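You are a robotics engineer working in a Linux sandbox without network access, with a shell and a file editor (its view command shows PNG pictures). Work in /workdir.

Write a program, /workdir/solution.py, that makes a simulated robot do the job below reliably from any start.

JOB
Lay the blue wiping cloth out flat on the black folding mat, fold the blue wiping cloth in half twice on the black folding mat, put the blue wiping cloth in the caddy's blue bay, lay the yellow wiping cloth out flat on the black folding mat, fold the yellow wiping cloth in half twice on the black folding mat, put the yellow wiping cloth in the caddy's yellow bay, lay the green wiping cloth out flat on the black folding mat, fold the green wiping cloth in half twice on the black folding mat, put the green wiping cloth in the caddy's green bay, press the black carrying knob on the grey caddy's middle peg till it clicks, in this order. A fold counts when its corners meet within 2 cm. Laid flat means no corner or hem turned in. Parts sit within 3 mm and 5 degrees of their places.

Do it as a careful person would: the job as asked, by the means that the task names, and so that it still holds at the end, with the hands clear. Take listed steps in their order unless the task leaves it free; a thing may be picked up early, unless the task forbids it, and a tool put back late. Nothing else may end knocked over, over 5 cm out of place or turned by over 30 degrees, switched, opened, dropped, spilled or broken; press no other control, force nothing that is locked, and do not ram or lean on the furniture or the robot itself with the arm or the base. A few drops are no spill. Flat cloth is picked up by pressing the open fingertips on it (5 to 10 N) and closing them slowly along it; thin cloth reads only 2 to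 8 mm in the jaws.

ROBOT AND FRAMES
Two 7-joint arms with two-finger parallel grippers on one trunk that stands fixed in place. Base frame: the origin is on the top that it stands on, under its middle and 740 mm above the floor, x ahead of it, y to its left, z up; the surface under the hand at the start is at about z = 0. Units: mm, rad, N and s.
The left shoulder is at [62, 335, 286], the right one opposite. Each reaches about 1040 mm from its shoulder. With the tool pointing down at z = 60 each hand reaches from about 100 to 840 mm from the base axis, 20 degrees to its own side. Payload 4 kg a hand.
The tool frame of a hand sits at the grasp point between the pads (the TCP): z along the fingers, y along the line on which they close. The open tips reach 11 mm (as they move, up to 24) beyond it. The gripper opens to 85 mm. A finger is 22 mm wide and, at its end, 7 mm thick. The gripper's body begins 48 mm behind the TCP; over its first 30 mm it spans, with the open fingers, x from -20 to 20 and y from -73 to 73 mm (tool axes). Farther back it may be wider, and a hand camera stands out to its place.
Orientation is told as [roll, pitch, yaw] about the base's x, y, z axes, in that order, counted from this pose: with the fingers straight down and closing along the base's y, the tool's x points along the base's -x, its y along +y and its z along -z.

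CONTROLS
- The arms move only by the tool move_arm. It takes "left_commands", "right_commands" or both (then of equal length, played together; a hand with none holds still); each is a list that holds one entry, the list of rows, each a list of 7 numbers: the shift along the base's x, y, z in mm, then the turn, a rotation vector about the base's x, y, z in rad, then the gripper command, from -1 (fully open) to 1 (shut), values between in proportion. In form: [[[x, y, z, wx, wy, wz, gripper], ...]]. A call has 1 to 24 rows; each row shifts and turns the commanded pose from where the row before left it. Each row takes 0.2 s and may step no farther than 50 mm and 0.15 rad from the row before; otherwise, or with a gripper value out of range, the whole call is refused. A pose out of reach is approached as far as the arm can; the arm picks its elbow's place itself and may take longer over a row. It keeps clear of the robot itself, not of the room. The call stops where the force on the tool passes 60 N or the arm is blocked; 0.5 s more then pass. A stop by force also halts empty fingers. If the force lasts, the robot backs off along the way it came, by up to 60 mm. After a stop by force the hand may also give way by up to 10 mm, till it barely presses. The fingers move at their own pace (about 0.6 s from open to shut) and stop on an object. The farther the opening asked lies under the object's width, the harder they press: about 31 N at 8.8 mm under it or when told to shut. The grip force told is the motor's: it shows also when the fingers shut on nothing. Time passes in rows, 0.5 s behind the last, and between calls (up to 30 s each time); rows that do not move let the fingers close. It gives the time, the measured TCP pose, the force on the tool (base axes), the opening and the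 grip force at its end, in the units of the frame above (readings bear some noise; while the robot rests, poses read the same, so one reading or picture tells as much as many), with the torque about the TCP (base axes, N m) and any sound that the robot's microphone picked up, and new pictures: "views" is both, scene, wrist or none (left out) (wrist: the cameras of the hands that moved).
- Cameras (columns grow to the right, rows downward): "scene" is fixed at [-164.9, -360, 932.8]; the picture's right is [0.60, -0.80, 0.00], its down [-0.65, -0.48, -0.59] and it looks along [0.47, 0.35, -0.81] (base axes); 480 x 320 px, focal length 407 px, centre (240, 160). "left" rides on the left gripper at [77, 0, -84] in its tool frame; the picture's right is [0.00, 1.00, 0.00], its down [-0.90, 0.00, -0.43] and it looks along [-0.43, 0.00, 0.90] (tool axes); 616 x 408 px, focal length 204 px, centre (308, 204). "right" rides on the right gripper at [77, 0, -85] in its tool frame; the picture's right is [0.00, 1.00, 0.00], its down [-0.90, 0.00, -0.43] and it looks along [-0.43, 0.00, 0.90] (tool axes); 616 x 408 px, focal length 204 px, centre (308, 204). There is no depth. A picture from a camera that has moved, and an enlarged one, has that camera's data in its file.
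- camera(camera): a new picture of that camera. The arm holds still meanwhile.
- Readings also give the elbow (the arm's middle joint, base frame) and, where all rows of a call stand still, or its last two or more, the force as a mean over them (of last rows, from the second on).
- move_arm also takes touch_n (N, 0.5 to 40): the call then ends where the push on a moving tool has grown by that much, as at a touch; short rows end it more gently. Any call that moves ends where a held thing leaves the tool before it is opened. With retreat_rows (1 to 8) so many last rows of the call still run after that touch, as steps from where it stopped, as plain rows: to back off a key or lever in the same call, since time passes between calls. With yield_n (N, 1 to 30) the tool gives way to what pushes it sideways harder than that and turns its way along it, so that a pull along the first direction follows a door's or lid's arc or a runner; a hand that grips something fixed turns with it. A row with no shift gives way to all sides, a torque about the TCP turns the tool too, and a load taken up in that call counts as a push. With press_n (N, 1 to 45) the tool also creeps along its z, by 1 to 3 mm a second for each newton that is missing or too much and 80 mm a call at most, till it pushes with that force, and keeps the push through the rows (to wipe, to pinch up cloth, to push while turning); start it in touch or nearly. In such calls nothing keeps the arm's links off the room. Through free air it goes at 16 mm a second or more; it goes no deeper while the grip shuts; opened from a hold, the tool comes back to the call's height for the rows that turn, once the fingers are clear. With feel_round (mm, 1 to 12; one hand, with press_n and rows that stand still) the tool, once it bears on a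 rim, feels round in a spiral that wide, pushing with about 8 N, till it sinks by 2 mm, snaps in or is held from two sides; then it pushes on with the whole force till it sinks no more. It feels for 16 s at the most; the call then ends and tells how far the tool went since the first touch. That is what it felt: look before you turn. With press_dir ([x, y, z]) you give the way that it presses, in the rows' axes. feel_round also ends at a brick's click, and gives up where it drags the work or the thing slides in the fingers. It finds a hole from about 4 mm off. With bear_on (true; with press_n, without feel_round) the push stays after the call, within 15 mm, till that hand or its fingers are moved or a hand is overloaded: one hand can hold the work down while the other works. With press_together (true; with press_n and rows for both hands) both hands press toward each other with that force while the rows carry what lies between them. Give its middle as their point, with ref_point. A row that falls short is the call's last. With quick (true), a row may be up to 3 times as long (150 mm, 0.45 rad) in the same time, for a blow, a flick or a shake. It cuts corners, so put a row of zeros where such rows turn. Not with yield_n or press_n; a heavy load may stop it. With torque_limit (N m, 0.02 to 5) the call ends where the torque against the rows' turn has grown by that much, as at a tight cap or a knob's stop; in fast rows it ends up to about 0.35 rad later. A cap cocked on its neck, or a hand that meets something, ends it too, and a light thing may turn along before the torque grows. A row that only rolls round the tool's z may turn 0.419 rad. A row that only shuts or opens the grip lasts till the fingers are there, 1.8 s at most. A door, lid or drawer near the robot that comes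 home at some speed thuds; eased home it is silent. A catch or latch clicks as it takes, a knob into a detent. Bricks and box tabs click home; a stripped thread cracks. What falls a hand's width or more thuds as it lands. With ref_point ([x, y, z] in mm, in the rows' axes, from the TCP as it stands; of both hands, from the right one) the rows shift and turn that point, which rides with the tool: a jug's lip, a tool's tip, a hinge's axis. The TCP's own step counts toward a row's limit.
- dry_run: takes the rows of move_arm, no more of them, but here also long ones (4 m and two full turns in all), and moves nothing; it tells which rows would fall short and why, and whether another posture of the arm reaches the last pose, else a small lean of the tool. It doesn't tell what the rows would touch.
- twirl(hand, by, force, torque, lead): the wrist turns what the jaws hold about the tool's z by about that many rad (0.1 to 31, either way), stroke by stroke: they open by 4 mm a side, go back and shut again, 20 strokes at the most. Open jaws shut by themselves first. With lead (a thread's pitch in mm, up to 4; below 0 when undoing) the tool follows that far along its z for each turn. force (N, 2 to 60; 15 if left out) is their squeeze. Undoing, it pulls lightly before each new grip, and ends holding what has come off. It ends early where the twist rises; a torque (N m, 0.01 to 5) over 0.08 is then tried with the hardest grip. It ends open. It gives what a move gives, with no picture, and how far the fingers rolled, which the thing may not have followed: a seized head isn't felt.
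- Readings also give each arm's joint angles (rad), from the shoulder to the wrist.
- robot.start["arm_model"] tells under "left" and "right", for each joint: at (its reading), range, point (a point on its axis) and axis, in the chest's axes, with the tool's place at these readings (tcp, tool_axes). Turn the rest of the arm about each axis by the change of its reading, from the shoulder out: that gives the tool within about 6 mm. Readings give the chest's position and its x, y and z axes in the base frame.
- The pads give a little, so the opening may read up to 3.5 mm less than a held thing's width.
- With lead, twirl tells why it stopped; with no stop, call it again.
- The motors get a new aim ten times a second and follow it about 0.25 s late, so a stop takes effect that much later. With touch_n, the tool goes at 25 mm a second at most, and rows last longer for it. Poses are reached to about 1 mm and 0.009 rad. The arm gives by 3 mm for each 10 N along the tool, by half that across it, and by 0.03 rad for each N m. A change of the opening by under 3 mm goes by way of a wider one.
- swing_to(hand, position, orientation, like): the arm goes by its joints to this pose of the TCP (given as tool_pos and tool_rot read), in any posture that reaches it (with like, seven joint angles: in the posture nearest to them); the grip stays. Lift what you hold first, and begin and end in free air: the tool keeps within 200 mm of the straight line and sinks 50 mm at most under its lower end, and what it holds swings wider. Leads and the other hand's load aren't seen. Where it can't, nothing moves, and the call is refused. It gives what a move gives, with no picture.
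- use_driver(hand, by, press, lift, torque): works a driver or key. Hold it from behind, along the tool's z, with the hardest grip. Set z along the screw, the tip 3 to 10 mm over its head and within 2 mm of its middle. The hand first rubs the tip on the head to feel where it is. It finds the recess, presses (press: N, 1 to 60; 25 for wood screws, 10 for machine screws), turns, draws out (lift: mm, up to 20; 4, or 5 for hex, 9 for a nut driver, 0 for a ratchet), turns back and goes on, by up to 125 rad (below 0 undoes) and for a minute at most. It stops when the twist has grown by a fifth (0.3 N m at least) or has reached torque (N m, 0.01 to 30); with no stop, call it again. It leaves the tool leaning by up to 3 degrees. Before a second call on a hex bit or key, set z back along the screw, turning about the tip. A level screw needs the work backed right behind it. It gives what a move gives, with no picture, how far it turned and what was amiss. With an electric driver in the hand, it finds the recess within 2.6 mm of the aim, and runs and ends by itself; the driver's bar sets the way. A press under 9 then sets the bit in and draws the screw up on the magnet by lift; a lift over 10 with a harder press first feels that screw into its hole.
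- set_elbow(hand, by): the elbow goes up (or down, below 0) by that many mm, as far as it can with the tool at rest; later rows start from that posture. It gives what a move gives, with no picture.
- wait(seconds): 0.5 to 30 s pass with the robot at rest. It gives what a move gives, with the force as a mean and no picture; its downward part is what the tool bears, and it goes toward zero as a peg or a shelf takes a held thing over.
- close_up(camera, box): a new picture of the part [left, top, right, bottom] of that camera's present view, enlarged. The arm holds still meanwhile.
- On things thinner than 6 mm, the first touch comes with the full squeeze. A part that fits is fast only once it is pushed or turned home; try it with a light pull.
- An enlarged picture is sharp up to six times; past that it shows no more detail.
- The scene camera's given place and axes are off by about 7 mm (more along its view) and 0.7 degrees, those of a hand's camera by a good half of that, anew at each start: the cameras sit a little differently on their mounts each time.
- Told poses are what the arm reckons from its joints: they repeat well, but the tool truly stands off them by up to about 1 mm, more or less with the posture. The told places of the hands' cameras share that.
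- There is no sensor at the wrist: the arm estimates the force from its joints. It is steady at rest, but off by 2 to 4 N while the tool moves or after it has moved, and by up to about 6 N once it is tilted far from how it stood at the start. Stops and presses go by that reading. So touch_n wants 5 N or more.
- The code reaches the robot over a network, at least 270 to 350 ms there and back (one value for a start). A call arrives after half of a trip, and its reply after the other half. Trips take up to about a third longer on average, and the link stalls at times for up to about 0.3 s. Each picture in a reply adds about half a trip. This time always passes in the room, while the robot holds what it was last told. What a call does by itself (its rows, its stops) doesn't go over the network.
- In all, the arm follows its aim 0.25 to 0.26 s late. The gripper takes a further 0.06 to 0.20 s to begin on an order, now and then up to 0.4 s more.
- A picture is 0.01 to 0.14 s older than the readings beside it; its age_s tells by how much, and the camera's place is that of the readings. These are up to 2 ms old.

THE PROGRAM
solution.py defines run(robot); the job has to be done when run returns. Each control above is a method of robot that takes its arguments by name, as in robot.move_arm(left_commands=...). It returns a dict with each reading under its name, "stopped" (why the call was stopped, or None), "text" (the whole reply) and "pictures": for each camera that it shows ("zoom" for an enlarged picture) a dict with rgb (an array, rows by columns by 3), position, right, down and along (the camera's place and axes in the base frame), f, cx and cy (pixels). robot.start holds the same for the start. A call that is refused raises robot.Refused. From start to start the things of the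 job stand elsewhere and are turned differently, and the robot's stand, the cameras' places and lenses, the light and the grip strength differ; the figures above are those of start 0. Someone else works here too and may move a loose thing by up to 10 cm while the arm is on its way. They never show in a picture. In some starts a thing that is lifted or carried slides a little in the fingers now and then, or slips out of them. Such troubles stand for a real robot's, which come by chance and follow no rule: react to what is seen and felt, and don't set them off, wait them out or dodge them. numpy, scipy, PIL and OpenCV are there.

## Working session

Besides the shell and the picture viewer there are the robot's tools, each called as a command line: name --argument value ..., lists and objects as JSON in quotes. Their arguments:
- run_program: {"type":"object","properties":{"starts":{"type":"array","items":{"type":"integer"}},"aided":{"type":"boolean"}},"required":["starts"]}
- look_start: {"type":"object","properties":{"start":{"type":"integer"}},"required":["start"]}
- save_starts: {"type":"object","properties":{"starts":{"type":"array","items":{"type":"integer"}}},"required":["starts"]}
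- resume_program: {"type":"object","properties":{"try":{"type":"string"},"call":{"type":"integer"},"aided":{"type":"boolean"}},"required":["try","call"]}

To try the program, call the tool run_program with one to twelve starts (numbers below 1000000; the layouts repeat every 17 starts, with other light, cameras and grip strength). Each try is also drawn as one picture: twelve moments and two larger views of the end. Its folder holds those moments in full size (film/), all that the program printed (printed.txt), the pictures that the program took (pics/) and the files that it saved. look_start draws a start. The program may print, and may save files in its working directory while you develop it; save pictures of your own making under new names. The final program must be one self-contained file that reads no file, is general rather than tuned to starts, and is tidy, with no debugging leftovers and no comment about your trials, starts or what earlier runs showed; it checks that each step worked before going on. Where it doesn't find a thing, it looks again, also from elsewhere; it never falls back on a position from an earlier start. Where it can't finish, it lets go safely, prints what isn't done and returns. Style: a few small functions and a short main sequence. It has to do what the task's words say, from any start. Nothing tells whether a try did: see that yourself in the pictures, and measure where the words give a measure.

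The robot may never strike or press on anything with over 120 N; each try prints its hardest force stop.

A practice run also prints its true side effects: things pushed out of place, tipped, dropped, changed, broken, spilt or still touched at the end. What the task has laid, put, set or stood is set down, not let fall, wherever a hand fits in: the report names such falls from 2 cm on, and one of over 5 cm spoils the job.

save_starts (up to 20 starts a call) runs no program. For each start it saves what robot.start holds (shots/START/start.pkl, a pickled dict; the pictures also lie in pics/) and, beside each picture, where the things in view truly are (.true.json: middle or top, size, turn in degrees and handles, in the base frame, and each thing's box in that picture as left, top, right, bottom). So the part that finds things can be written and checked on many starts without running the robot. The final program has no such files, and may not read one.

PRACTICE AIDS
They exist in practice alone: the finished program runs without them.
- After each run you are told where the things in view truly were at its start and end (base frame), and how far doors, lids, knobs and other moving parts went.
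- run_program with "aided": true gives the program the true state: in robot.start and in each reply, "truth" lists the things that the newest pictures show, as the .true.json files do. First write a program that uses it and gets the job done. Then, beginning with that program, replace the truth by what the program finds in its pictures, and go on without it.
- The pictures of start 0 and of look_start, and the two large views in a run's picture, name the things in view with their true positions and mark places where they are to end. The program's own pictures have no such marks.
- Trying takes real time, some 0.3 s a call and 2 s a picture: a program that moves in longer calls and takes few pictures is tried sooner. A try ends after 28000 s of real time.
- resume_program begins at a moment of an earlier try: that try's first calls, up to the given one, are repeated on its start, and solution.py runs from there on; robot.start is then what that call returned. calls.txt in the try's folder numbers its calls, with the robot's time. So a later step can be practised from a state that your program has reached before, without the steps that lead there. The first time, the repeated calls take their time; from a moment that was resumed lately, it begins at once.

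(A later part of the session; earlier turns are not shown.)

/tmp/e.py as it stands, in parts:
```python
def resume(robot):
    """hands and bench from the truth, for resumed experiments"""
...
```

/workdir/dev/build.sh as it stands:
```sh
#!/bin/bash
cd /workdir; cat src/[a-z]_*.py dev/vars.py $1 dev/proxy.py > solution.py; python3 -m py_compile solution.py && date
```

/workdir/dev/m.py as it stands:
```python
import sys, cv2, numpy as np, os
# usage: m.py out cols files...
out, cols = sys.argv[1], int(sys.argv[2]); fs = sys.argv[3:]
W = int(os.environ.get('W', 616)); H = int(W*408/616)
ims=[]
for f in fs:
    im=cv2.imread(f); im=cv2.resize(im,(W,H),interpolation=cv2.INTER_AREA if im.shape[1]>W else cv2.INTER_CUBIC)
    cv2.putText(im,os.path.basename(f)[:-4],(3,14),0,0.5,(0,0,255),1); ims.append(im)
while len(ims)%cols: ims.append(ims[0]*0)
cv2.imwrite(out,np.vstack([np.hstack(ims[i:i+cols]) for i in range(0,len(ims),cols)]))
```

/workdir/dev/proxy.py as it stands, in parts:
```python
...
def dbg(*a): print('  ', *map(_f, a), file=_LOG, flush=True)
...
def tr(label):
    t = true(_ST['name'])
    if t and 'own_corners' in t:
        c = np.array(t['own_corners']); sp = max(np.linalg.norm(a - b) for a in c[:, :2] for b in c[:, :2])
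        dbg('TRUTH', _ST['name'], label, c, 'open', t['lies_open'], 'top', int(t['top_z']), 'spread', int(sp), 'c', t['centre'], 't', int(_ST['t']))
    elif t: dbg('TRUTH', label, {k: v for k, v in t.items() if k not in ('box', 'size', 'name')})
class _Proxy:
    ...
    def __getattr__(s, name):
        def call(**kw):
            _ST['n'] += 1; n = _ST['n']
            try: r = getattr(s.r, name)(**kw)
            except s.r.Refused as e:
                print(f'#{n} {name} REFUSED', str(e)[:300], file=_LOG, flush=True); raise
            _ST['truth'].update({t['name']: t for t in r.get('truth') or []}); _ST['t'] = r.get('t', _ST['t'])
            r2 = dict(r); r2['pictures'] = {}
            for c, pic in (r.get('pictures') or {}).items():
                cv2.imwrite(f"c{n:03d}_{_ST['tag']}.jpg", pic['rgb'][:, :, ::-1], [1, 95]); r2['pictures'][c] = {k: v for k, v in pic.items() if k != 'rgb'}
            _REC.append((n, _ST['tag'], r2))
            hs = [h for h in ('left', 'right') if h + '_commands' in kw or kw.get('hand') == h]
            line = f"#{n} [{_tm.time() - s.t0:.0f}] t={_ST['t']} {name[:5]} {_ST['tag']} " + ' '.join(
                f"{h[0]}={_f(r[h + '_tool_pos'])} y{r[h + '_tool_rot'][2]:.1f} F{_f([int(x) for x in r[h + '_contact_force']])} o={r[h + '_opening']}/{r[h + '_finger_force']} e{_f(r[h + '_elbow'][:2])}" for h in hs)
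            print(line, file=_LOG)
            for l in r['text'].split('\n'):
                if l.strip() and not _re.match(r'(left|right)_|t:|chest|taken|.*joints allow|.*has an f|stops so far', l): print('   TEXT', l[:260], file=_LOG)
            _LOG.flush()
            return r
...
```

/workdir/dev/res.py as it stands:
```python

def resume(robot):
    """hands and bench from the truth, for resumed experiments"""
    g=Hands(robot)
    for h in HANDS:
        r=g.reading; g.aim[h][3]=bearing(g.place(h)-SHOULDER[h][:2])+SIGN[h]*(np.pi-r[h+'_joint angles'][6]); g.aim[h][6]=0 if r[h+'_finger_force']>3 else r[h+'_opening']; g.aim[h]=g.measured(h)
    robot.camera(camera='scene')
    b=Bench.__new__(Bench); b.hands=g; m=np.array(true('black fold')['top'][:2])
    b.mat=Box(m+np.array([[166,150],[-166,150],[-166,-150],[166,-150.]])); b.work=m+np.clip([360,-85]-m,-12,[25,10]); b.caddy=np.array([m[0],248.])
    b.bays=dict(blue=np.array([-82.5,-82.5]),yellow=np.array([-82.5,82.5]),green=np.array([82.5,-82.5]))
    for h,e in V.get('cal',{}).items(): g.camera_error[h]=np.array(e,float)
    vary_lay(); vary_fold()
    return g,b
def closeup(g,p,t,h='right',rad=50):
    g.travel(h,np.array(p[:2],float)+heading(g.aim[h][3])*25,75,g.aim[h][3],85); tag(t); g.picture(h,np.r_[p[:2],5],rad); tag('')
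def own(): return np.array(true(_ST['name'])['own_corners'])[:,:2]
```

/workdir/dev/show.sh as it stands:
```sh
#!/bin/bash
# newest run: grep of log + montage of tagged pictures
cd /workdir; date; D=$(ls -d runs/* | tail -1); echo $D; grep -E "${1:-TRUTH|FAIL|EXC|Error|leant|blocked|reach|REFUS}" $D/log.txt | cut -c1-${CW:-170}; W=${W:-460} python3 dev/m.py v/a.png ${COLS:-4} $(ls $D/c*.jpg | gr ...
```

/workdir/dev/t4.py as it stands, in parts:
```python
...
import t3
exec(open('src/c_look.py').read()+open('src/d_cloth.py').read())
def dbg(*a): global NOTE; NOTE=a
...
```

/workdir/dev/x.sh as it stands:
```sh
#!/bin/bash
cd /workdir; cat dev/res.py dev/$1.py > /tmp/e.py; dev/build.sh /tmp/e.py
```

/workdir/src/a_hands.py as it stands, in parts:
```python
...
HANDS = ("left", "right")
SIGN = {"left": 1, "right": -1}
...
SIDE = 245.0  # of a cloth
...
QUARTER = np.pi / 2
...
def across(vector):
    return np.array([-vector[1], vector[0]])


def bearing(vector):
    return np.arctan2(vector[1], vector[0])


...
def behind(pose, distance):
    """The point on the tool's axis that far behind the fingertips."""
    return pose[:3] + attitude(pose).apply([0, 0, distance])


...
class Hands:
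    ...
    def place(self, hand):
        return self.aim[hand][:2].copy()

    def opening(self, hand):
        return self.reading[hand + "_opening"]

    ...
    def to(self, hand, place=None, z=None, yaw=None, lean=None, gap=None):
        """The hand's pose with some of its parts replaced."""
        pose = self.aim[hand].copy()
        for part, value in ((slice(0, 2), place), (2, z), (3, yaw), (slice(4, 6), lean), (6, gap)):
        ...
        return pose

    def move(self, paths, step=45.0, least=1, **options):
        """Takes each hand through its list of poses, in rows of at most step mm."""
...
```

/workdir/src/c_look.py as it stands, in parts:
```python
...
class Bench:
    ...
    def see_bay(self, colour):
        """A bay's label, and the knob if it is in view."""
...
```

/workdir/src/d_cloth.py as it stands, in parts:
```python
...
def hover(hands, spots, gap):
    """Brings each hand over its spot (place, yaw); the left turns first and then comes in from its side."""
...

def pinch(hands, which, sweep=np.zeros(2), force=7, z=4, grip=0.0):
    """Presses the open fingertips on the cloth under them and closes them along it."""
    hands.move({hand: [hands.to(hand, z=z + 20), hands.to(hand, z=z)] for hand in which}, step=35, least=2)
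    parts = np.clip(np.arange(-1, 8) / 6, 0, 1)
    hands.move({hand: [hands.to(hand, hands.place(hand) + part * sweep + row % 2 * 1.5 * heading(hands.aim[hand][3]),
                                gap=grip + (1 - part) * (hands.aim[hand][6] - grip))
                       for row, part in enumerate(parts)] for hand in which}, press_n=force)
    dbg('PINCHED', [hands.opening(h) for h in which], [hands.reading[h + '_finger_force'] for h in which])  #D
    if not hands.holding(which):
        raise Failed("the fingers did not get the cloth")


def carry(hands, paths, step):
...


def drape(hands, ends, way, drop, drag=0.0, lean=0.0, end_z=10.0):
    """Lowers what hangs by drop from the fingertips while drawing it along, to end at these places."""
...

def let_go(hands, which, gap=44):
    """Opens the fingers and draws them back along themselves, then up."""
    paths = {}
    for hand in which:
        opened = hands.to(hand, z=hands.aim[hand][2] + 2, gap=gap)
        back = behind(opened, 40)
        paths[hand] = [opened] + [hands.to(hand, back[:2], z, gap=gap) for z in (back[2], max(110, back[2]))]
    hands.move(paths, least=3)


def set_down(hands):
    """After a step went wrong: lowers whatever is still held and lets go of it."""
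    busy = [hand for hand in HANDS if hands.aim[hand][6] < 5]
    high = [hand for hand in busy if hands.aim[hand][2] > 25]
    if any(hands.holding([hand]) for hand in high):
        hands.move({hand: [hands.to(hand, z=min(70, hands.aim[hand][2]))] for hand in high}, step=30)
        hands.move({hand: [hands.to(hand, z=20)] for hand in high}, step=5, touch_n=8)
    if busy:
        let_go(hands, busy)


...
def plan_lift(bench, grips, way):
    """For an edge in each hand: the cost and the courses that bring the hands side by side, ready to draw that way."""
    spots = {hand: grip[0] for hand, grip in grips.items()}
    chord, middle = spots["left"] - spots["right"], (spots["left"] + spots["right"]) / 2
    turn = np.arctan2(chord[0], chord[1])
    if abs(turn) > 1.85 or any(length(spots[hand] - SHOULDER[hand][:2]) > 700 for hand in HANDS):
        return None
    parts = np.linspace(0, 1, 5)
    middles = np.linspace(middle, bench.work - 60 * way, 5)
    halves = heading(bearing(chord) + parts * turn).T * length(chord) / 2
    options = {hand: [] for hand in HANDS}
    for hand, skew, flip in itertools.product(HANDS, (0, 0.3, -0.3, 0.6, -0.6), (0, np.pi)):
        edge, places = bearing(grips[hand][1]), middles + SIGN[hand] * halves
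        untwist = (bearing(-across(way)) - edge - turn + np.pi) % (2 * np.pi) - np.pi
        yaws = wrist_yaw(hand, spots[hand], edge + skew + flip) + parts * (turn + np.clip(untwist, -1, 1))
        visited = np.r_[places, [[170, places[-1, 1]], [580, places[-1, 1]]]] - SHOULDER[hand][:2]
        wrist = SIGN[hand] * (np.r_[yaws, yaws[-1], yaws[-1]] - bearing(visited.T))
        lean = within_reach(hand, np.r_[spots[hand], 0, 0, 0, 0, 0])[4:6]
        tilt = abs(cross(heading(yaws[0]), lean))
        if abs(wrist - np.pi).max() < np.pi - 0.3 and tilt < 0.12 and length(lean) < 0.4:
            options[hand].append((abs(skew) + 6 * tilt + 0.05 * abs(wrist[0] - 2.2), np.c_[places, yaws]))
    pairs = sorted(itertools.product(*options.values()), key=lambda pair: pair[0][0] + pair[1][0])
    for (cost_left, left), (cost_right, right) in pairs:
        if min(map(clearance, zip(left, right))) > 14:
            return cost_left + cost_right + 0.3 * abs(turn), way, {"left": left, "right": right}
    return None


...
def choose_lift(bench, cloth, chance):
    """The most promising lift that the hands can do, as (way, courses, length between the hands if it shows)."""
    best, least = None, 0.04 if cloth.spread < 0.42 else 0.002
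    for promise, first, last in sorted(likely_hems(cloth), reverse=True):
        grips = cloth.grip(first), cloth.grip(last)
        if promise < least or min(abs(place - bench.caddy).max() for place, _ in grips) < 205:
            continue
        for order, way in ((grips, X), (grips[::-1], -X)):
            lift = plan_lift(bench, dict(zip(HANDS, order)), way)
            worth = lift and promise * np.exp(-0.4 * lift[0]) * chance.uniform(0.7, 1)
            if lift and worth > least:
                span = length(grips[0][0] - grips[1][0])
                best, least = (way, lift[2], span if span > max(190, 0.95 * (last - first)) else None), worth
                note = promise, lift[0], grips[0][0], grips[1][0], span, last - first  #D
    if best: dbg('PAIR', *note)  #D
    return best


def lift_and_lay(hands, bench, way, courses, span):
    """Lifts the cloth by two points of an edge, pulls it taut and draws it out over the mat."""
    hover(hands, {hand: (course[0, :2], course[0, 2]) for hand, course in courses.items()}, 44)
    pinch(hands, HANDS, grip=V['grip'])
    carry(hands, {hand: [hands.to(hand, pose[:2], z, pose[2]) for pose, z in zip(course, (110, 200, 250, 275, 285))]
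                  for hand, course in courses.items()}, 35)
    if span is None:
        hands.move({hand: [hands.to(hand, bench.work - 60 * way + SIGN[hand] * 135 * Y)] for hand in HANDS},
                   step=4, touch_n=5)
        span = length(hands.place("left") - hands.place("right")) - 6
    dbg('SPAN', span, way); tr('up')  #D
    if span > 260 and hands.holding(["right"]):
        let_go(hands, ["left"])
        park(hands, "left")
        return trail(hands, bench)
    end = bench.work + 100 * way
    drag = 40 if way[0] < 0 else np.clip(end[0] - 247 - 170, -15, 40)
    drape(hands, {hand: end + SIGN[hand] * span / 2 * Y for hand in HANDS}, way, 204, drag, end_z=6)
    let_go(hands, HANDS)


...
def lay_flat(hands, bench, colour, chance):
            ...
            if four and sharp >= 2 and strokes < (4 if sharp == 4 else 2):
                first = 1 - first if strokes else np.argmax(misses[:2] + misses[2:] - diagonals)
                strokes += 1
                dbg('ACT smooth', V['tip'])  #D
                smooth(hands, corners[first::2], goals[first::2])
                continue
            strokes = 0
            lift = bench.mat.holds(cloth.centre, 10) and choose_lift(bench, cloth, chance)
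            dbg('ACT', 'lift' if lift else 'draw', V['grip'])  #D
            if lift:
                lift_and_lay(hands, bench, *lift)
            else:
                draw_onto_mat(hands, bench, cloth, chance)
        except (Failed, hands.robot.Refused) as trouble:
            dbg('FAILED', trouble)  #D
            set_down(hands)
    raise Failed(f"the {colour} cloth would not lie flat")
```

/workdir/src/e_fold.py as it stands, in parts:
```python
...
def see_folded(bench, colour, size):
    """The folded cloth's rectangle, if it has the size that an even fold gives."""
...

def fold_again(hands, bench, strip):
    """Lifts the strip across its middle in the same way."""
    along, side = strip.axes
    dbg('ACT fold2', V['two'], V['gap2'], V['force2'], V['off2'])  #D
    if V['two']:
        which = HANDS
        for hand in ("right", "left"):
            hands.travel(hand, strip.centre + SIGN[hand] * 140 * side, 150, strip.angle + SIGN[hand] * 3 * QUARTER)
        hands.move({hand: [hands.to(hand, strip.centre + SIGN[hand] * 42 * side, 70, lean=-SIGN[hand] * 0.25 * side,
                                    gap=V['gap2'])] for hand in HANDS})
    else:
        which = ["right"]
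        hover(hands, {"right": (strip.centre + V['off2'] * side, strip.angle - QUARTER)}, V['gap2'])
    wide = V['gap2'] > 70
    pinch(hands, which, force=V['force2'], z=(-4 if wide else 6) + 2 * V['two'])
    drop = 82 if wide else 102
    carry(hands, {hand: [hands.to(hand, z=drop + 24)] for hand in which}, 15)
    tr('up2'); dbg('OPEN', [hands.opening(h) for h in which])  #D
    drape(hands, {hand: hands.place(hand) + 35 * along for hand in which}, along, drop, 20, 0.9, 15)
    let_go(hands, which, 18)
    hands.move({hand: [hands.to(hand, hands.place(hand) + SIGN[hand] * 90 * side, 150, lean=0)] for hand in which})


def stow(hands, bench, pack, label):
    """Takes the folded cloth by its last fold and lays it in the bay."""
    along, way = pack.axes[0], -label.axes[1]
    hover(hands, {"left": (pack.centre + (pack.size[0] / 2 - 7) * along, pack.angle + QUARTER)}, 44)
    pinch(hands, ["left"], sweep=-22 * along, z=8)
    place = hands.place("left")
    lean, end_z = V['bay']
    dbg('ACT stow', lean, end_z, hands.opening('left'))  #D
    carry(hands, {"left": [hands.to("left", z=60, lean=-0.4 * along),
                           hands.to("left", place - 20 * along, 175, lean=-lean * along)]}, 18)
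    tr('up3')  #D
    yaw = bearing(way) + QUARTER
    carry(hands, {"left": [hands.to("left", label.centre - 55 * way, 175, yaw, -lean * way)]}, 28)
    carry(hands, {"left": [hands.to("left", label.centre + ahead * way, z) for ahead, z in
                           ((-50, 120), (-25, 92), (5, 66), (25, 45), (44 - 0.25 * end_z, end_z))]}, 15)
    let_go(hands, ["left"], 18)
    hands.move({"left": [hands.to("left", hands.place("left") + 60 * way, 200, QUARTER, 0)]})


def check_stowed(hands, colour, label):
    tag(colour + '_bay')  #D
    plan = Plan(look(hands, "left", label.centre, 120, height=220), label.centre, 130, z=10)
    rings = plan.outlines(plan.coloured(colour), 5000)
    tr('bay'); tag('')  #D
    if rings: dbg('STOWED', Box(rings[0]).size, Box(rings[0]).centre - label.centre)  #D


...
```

View /workdir/v/a.png

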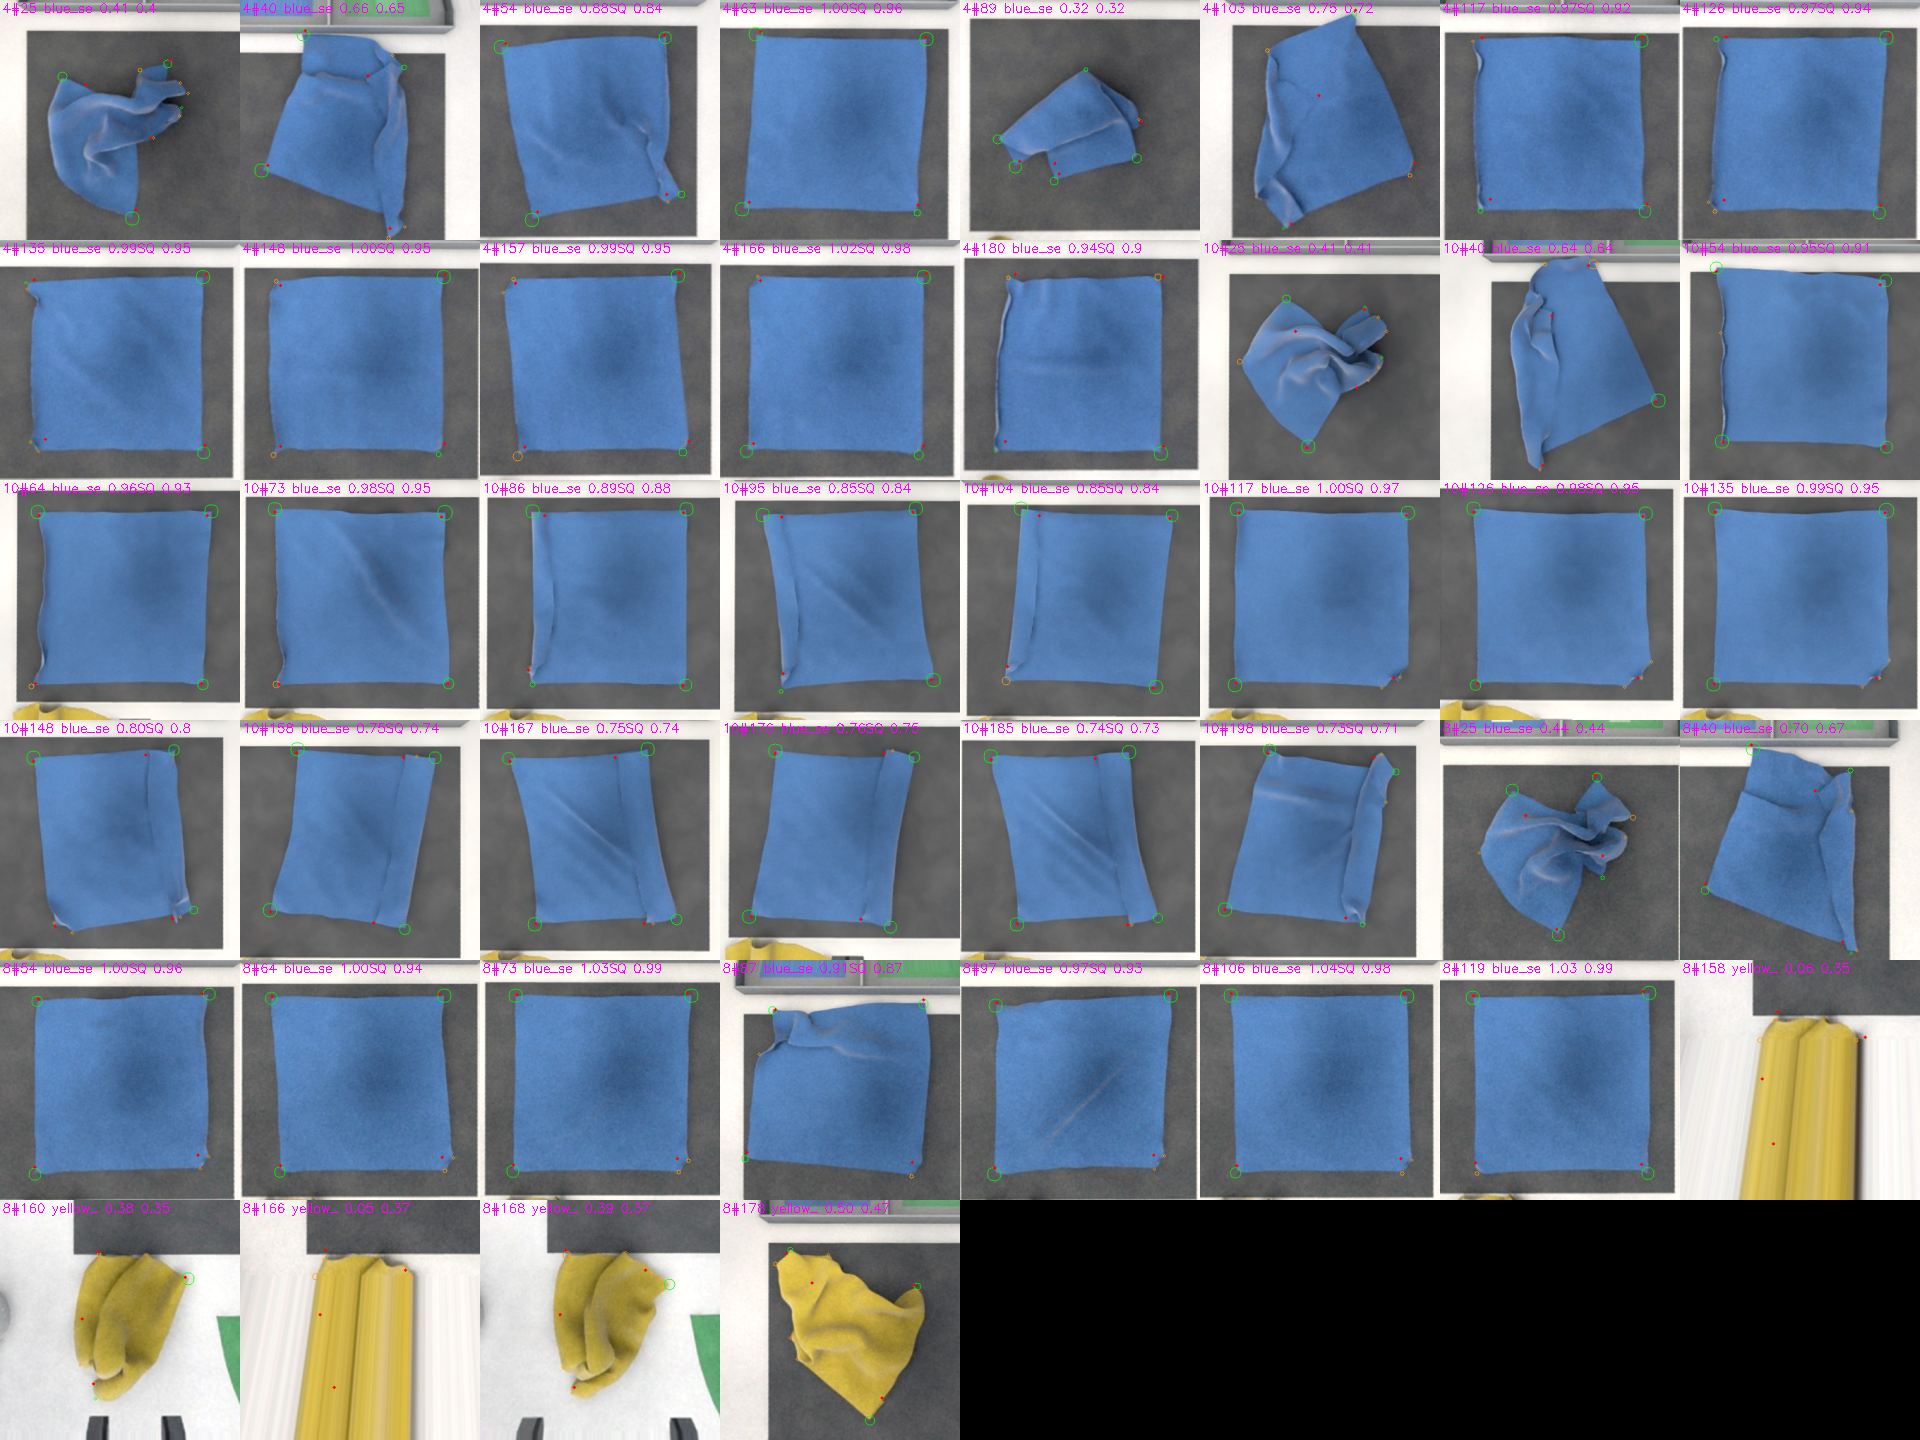

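```bash
cd /workdir && for s in 2 4 5 8; do echo == $s; grep -E "TRUTH blue (up1|up2|up3|folded|bay)|ACT (fold|stow)|FOLDED|OPEN|STOWED|TEXT" runs/032_start$s/log.txt | grep -v "touch\|pressed" | cut -c1-150; done; W=400 python3 dev/m.py v/a.png 3 $(for s in 2 5 8 4; do ls runs/032_start$s/c*_{fold,bay}.jpg 2>/dev/null; done)
```

```text
== 2
   TEXT stopped in row 4 (left hand): the force on the tool changed by as much as was asked; the commanded pose now lies on the row's line, as far alo
   TEXT stopped in row 3 (left hand): the force on the tool changed by as much as was asked; the commanded pose now lies on the row's line, as far alo
   TEXT stopped in row 5 (right hand): the force on the tool changed by as much as was asked; the commanded pose now lies on the row's line, as far al
   TRUTH blue up1 [[217,-93,16],[455,-89,16],[456,-68,17],[216,-67,17]] open 0.12 top 137 spread 240 c [337,-83,72] t 281
   FOLDED [255,125] 0.95 -0.02 [340,-87]
   TRUTH blue folded [[220,-143,9],[459,-146,3],[461,-139,3],[216,-138,5]] open 0.49 top 18 spread 245 c [340,-85,5] t 296
   ACT fold2 0 84 6 0
   TRUTH blue up2 [[326,-144,9],[356,-138,10],[343,-135,7],[330,-135,3]] open 0.11 top 129 spread 30 c [340,-84,63] t 306
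   OPEN [3.7]
   TEXT the right forearm leant on something, up to 60 N
   TEXT hardest press of base, trunk or arm so far: 60 N
   TEXT stopped in row 9 (right hand): the arm was blocked (forearm on something outside); the commanded pose is now the measured one
   TEXT the right forearm leant on something, up to 5 N
   TEXT hardest press of base, trunk or arm so far: 60 N
   TEXT hardest press of base, trunk or arm so far: 60 N
   FOLDED [131,130] 0.95 -0.02 [344,-83]
   TRUTH blue folded [[284,-141,9],[290,-140,5],[282,-131,4],[279,-136,5]] open 0.26 top 27 spread 12 c [342,-82,7] t 318
   TEXT hardest press of base, trunk or arm so far: 60 N
   TEXT hardest press of base, trunk or arm so far: 60 N
   TEXT hardest press of base, trunk or arm so far: 60 N
   TEXT hardest press of base, trunk or arm so far: 60 N
   TEXT hardest press of base, trunk or arm so far: 60 N
   ACT stow 0.90 40 4.40
   TEXT hardest press of base, trunk or arm so far: 60 N
   TRUTH blue up3 [[333,-162,100],[348,-139,64],[342,-137,61],[337,-135,57]] open 0.11 top 187 spread 27 c [352,-85,121] t 335
   TEXT hardest press of base, trunk or arm so far: 60 N
   TEXT hardest press of base, trunk or arm so far: 60 N
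   TEXT hardest press of base, trunk or arm so far: 60 N
   TEXT hardest press of base, trunk or arm so far: 60 N
   TEXT hardest press of base, trunk or arm so far: 60 N
   TEXT hardest press of base, trunk or arm so far: 60 N
   TRUTH blue bay [[149,207,5],[168,215,5],[172,224,8],[175,235,6]] open 0.28 top 32 spread 38 c [219,162,13] t 356
   STOWED [135,135] [-7.49,0.49]
   TEXT hardest press of base, trunk or arm so far: 60 N
   TEXT hardest press of base, trunk or arm so far: 60 N
   TEXT hardest press of base, trunk or arm so far: 60 N
   TEXT hardest press of base, trunk or arm so far: 60 N
   TEXT hardest press of base, trunk or arm so far: 60 N
   TEXT hardest press of base, trunk or arm so far: 60 N
   TEXT hardest press of base, trunk or arm so far: 60 N
   TEXT hardest press of base, trunk or arm so far: 60 N
   TEXT hardest press of base, trunk or arm so far: 60 N
   TEXT hardest press of base, trunk or arm so far: 60 N
   TEXT hardest press of base, trunk or arm so far: 60 N
   TEXT hardest press of base, trunk or arm so far: 60 N
   TEXT hardest press of base, trunk or arm so far: 60 N
   TEXT hardest press of base, trunk or arm so far: 60 N
   TEXT hardest press of base, trunk or arm so far: 60 N
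   TEXT hardest press of base, trunk or arm so far: 60 N
   TEXT hardest press of base, trunk or arm so far: 60 N
   TEXT hardest press of base, trunk or arm so far: 60 N
   TEXT hardest press of base, trunk or arm so far: 60 N
   TEXT stopped in row 3 (left hand): the force on the tool changed by as much as was asked; the commanded pose now lies on the row's line, as far alo
   TEXT hardest press of base, trunk or arm so far: 60 N
   TEXT hardest press of base, trunk or arm so far: 60 N
   TEXT hardest press of base, trunk or arm so far: 60 N
   TEXT hardest press of base, trunk or arm so far: 60 N
   TEXT hardest press of base, trunk or arm so far: 60 N
   TEXT hardest press of base, trunk or arm so far: 60 N
   TEXT hardest press of base, trunk or arm so far: 60 N
   TEXT hardest press of base, trunk or arm so far: 60 N
   TEXT hardest press of base, trunk or arm so far: 60 N
   TEXT hardest press of base, trunk or arm so far: 60 N
   TEXT hardest press of base, trunk or arm so far: 60 N
   TEXT hardest press of base, trunk or arm so far: 60 N
   TEXT hardest press of base, trunk or arm so far: 60 N
   TEXT hardest press of base, trunk or arm so far: 60 N
   TEXT hardest press of base, trunk or arm so far: 60 N
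   TEXT hardest press of base, trunk or arm so far: 60 N
   TEXT hardest press of base, trunk or arm so far: 60 N
   TEXT hardest press of base, trunk or arm so far: 60 N
   TEXT hardest press of base, trunk or arm so far: 60 N
   TEXT hardest press of base, trunk or arm so far: 60 N
   TEXT hardest press of base, trunk or arm so far: 60 N
== 4
   TEXT stopped in row 8 (right hand): the force on the tool changed by as much as was asked; the commanded pose now lies on the row's line, as far al
   TEXT stopped in row 5 (left hand): the force on the tool changed by as much as was asked; the commanded pose now lies on the row's line, as far alo
   TRUTH blue up1 [[254,-69,3],[487,-68,15],[489,-93,18],[249,-84,3]] open 0.09 top 137 spread 240 c [370,-80,65] t 227
   FOLDED [255,126] 0.95 -0.01 [371,-87]
   TRUTH blue folded [[252,-143,3],[481,-122,3],[488,-141,11],[246,-144,9]] open 0.49 top 18 spread 242 c [371,-86,5] t 242
   ACT fold2 0 44 10 -15
   TRUTH blue up2 [[266,-151,3],[473,-113,3],[368,-159,24],[360,-160,19]] open 0.29 top 139 spread 210 c [370,-101,46] t 251
   OPEN [2]
   FOLDED [184,146] 0.69 0.68 [345,-114]
   TRUTH blue folded [[259,-152,3],[432,-96,10],[309,-155,3],[315,-170,5]] open 0.32 top 40 spread 181 c [345,-93,13] t 263
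   TEXT stopped in row 9 (left hand): the force on the tool changed by as much as was asked; the commanded pose now lies on the row's line, as far alo
   TEXT stopped in row 4 (right hand): the force on the tool changed by as much as was asked; the commanded pose now lies on the row's line, as far al
   TEXT stopped in row 3 (right hand): the force on the tool changed by as much as was asked; the commanded pose now lies on the row's line, as far al
== 5
   TEXT stopped in row 7 (right hand): the held thing left the tool; the commanded pose is now the measured one
   TEXT stopped in row 8 (left hand): the force on the tool changed by as much as was asked; the commanded pose now lies on the row's line, as far alo
   TEXT stopped in row 5 (left hand): the force on the tool changed by as much as was asked; the commanded pose now lies on the row's line, as far alo
   TEXT stopped in row 4 (left hand): the force on the tool changed by as much as was asked; the commanded pose now lies on the row's line, as far alo
   TRUTH blue up1 [[482,-95,15],[483,-80,15],[244,-82,21],[242,-94,16]] open 0.09 top 138 spread 241 c [363,-89,72] t 414
   FOLDED [249,123] 0.95 0.04 [361,-93]
   TRUTH blue folded [[487,-148,7],[486,-144,3],[243,-139,3],[243,-154,4]] open 0.49 top 20 spread 244 c [363,-92,6] t 429
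   ACT fold2 0 84 6 0
   TRUTH blue up2 [[390,-160,20],[378,-151,15],[353,-128,7],[349,-139,14]] open 0.10 top 133 spread 48 c [363,-94,70] t 439
   OPEN [2.8]
   FOLDED [130,135] 0.88 0.00 [367,-97]
   TRUTH blue folded [[327,-164,7],[316,-152,3],[304,-129,3],[311,-141,5]] open 0.25 top 36 spread 41 c [370,-93,10] t 451
   ACT stow 0.70 29 3.20
   TRUTH blue up3 [[382,-148,58],[373,-117,30],[377,-73,21],[347,-115,65]] open 0.11 top 182 spread 75 c [383,-88,110] t 467
   TRUTH blue bay [[222,219,5],[307,159,5],[323,179,9],[263,230,5]] open 0.25 top 60 spread 108 c [296,167,23] t 486
   STOWED [157,130] [19,4]
== 8
   TEXT stopped in row 9 (left hand): the force on the tool changed by as much as was asked; the commanded pose now lies on the row's line, as far alo
   TEXT stopped in row 6 (right hand): the force on the tool changed by as much as was asked; the commanded pose now lies on the row's line, as far al
   TEXT stopped in row 5 (left hand): the held thing left the tool; the commanded pose is now the measured one
   TRUTH blue up1 [[246,-82,17],[250,-86,22],[484,-105,15],[489,-81,16]] open 0.08 top 138 spread 243 c [367,-92,73] t 359
   FOLDED [254,126] 0.96 0.02 [369,-95]
   TRUTH blue folded [[248,-151,3],[250,-152,3],[489,-151,11],[496,-143,3]] open 0.51 top 16 spread 248 c [369,-94,5] t 375
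   ACT fold2 0 44 10 -15
   TRUTH blue up2 [[372,-165,16],[372,-161,33],[388,-169,29],[372,-161,13]] open 0.12 top 138 spread 17 c [371,-103,68] t 384
   OPEN [2.5]
   FOLDED [133,129] 0.95 0.15 [358,-101]
   TRUTH blue folded [[300,-162,3],[312,-159,5],[343,-164,3],[302,-159,3]] open 0.27 top 27 spread 43 c [355,-100,12] t 395
   ACT stow 0.90 40 2.00
   TRUTH blue up3 [[362,-86,3],[354,-129,69],[388,-164,72],[366,-88,3]] open 0.15 top 180 spread 82 c [376,-93,100] t 411
   TRUTH blue bay [[336,147,15],[268,229,20],[229,222,5],[303,137,11]] open 0.18 top 55 spread 130 c [278,174,24] t 431
   STOWED [124,133] [3.72,7.11]
```

View /workdir/v/a.png

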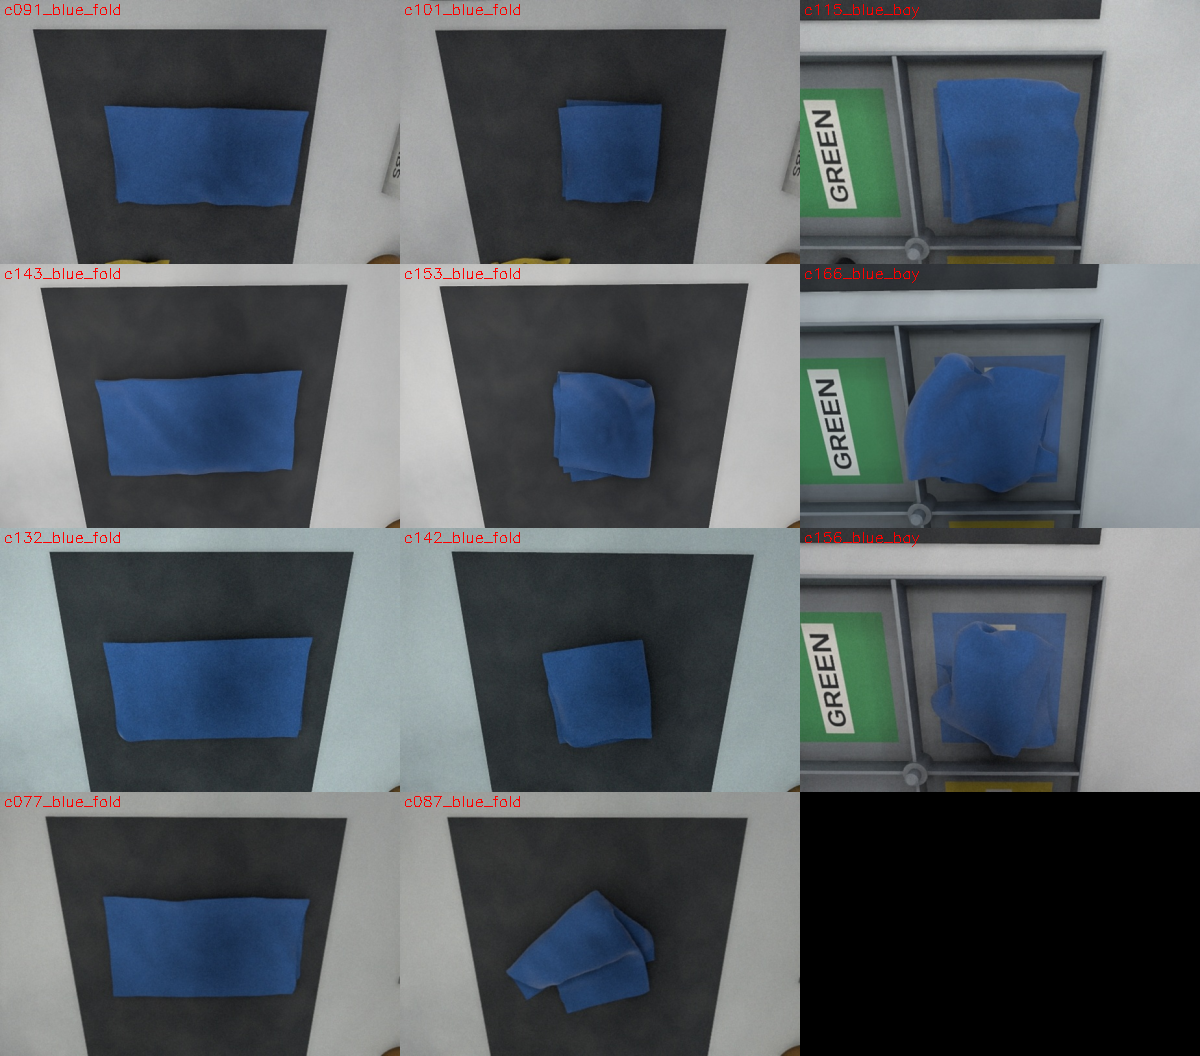

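```bash
cd /workdir
python3 - <<'E'
p='dev/proxy.py'; s=open(p).read()
s=s.replace("|stops so far'","|stops so far|hardest press|.*changed by as much'")
open(p,'w').write(s)
p='src/d_cloth.py'; s=open(p).read()
s=s.replace("untwist = (bearing(-across(way)) -","untwist = (bearing(across(way)) -")
s=s.replace("((grips, X), (grips[::-1], -X))","((grips, -X), (grips[::-1], X))")
a=s.index("def let_go"); b=s.index("def set_down")
s=s[:a]+'''def let_go(hands, which, gap=44, sweep=np.zeros(2), topple=np.zeros(2)):
    """Opens the fingers and draws them back along themselves, then up."""
    paths = {}
    for hand in which:
        opened = hands.to(hand, hands.place(hand) + sweep, hands.aim[hand][2] + 2, gap=gap)
        back = behind(opened, 30)
        paths[hand] = [opened] + [hands.to(hand, back[:2] + topple, z, gap=gap) for z in (back[2], max(110, back[2]))]
    hands.move(paths, least=3)


'''+s[b:]
s=s.replace(", grip=V['grip'])",")").replace(", z=4, grip=0.0):",", z=4):").replace("gap=grip + (1 - part) * (hands.aim[hand][6] - grip))","gap=(1 - part) * hands.aim[hand][6])").replace("hands.aim[hand][6] < 5]","hands.aim[hand][6] < 1]")
s=s.replace("way, 204, drag, end_z=6)\n    let_go(hands, HANDS)","way, 204, drag, end_z=V['endz'])\n    let_go(hands, HANDS, sweep=V['sweep'] * way)").replace("'draw', V['grip'])","'draw', V['endz'], V['sweep'])")
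open(p,'w').write(s)
p='src/e_fold.py'; s=open(p).read()
a=s.index("def fold_again"); b=s.index("def check_stowed")
s=s[:a]+'''def fold_again(hands, bench, strip):
    """Lifts the strip across its middle in the same way."""
    along, side = strip.axes
    dbg('ACT fold2', V['two'], V['gap2'], V['lean2'], V['off2'])  #D
    if V['two']:
        which = HANDS
        hover(hands, {hand: (strip.centre + SIGN[hand] * 90 * side, strip.angle - SIGN[hand] * QUARTER)
                      for hand in HANDS}, V['gap2'])
        hands.move({hand: [hands.to(hand, strip.centre + SIGN[hand] * 38 * side, 70, lean=-SIGN[hand] * 0.23 * side)]
                    for hand in HANDS})
    else:
        which = ["right"]
        hover(hands, {"right": (strip.centre + V['off2'] * side, strip.angle - QUARTER)}, V['gap2'])
    pinch(hands, which, force=6, z=(-4 if V['gap2'] > 70 else 3) + 2 * V['two'])
    drop = 123 - V['gap2'] / 2
    carry(hands, {hand: [hands.to(hand, z=drop + 28)] for hand in which}, 15)
    tr('up2')  #D
    drape(hands, {hand: hands.place(hand) + 15 * along for hand in which}, along, drop + 4, 25, V['lean2'], 13)
    let_go(hands, which, 26, topple=25 * along)
    hands.move({hand: [hands.to(hand, hands.place(hand) + SIGN[hand] * 70 * side, 130, lean=0)] for hand in which})


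def stow(hands, bench, pack, label):
    """Takes the folded cloth by its last fold and lays it in the bay."""
    along, way, bite = pack.axes[0], label.axes[0], V['bite']
    gap, drop = bite + 14, pack.size[0] - bite
    hover(hands, {"left": (pack.centre + (pack.size[0] / 2 - bite + gap / 2) * along + V['off3'] * pack.axes[1],
                           pack.angle + QUARTER)}, gap)
    pinch(hands, ["left"], sweep=(4 - gap / 2) * along, force=V['force3'], z=8)
    dbg('ACT stow', bite, V['force3'], V['off3'], V['drag3'], hands.opening('left'))  #D
    end = label.centre + (70 - bite) * way
    carry(hands, {"left": [hands.to("left", z=50), hands.to("left", hands.place("left") - 20 * along, drop + 70)]}, 18)
    tr('up3')  #D
    carry(hands, {"left": [hands.to("left", end - (drop + V['drag3']) * way, yaw=label.angle + QUARTER)]}, 28)
    carry(hands, {"left": [hands.to("left", end - back * (drop + V['drag3']) * way, 12 + up * drop) for back, up in
                           ((1, 1.1), (0.85, 0.92), (0.5, 0.7), (0.2, 0.4), (0, 0))]}, 12)
    tr('down3')  #D
    let_go(hands, ["left"], 32, 10 * way)
    hands.move({"left": [hands.to("left", z=200)]})


'''+s[b:]
open(p,'w').write(s)
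E
cat > dev/vars.py <<'E'

V = dict(colours=['blue', 'yellow', 'green'], rounds=20, tries=2, tmax=750)
def _pick(*a): return a[_RNG.integers(len(a))]
def vary_lay():
    if _ST['t'] > V['tmax']: raise TimeoutError
    V['tip'] = _pick(18, 28); V['endz'], V['sweep'] = _pick((5, 0), (5, -12), (16, 0), (6, 18))
def vary_fold():
    V['two'] = _pick(0, 1); V['gap2'] = 84; V['lean2'] = _pick(0.2, 0.55); V['off2'] = _pick(0, -15)
    V['bite'] = _pick(28, 46); V['force3'] = _pick(7, 14); V['off3'] = _pick(0, -15); V['drag3'] = _pick(8, 45)
E
cat > dev/e25.py <<'E'
def run(robot):
    g,b=resume(robot); V.update(two=1,lean2=0.5,bite=46,force3=10,off3=0,drag3=8)
    fold_again(g,b,see_folded(b,'blue',(SIDE,SIDE/2)))
    pack=see_folded(b,'blue',(SIDE/2,SIDE/2)); label,knob=b.see_bay('blue'); stow(g,b,pack,label); check_stowed(g,'blue',label)
E
dev/x.sh e25
```

```text
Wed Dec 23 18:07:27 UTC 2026
```

resume_program --try "018_start5" --call 90 --aided true

```text
start 5: the program ran to its end; ended at 242 s after 20 calls; force stops 0; side effects: none; picture: runs/033_start5/film.png
truly, at the start (base frame, mm): blue wiping cloth middle [339.0, -49.0, 17.0], its own corners [[345.0, 41.0, 3.0], [382.0, -77.0, 3.0], [373.0, -162.0, 11.0], [297.0, -19.0, 4.0]], 42% lying open; black folding mat top [360.0, -95.0, 2.0], turned -90.0 degrees; caddy's blue bay top [278.0, 166.0, 4.0], turned -90.0 degrees; yellow wiping cloth middle [246.0, -372.0, 23.0], its own corners [[181.0, -368.0, 5.0], [192.0, -438.0, 6.0], [364.0, -379.0, 1.0], [238.0, -269.0, 1.0]], 33% lying open; caddy's yellow bay top [278.0, 331.0, 4.0], turned -90.0 degrees; green wiping cloth middle [506.0, -396.0, 17.0], its own corners [[432.0, -331.0, 23.0], [527.0, -343.0, 1.0], [599.0,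 -369.0, 1.0], [562.0, -504.0, 7.0]], 36% lying open; caddy's green bay top [443.0, 166.0, 4.0], turned -90.0 degrees; black carrying knob middle [405.0, 313.0, 29.0], turned -152.0 degrees; grey caddy middle [360.0, 248.0, 27.0], turned -90.0 degrees; glove box middle [670.0, 140.0, 30.0], turned -93.0 degrees; swab box middle [670.0, -70.0, 23.0], turned -91.0 degrees; hand paste tin middle [670.0, -260.0, 30.0], turned -90.0 degrees
truly, at the end (base frame, mm): blue wiping cloth middle [359.0, -82.0, 9.0], its own corners [[284.0, -112.0, 3.0], [315.0, -135.0, 3.0], [305.0, -146.0, 9.0], [308.0, -138.0, 7.0]], 25% lying open; black folding mat top [360.0, -95.0, 2.0], turned -90.0 degrees; caddy's blue bay top [278.0, 166.0, 4.0], turned -90.0 degrees; yellow wiping cloth middle [246.0, -372.0, 23.0], its own corners [[181.0, -368.0, 5.0], [192.0, -438.0, 6.0], [364.0, -379.0, 1.0], [238.0, -269.0, 1.0]], 33% lying open; caddy's yellow bay top [278.0, 331.0, 4.0], turned -90.0 degrees; green wiping cloth middle [506.0, -396.0, 17.0], its own corners [[432.0, -331.0, 23.0], [527.0, -343.0, 1.0], [599.0, -369.0, 1.0], [562.0, -504.0, 7.0]], 36% lying open; caddy's green bay top [443.0, 166.0, 4.0], turned -90.0 degrees; black carrying knob middle [405.0, 313.0, 29.0], turned -152.0 degrees; grey caddy middle [360.0, 248.0, 27.0], turned -90.0 degrees; glove box middle [670.0, 140.0, 30.0], turned -93.0 degrees; swab box middle [670.0, -70.0, 23.0], turned -91.0 degrees
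71, in run
    try: _run(_Proxy(robot))
         ~~~~^^^^^^^^^^^^^^^
  File "solution.py", line 820, in run
    pack=see_folded(b,'blue',(SIDE/2,SIDE/2)); label,knob=b.see_bay('blue'); stow(g,b,pack,label); check_stowed(g,'blue',label)
  File "solution.py", line 704, in see_folded
    raise Failed(f"the fold of the {colour} cloth is uneven")
<run_path>.Failed: the fold of the blue cloth is uneven
```

```bash
cd /workdir && grep CALIB runs/032_start5/log.txt; W=400 COLS=3 dev/show.sh "TRUTH|FAIL|EXC|HELD|TEXT|PINCH|FOLDED|Error"
```

```text
   CALIB right [357.6, -95.9, 0.0, -3.8, 10.7]
   CALIB left [359.9, 247.7, 4.4, -0.4, -5.4]
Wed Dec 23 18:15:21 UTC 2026
runs/033_start5
   FOLDED [260,129] 0.96 0.03 [364,-84]
   TRUTH blue folded [[494,-132,9],[490,-139,8],[247,-146,10],[251,-138,7]] open 0.53 top 17 spread 247 c [370,-83,5] t 185
   PINCHED [12,20] [11,3]
   TRUTH blue up2 [[383,-111,3],[376,-125,19],[359,-140,22],[363,-130,24]] open 0.08 top 131 spread 37 c [370,-78,74] t 219
   FOLDED [142,140] 0.78 0.04 [346,-80]
   TRUTH blue folded [[284,-112,3],[315,-135,3],[305,-146,9],[308,-138,7]] open 0.25 top 34 spread 39 c [359,-82,9] t 241
   EXC Traceback (most recent call last):
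```

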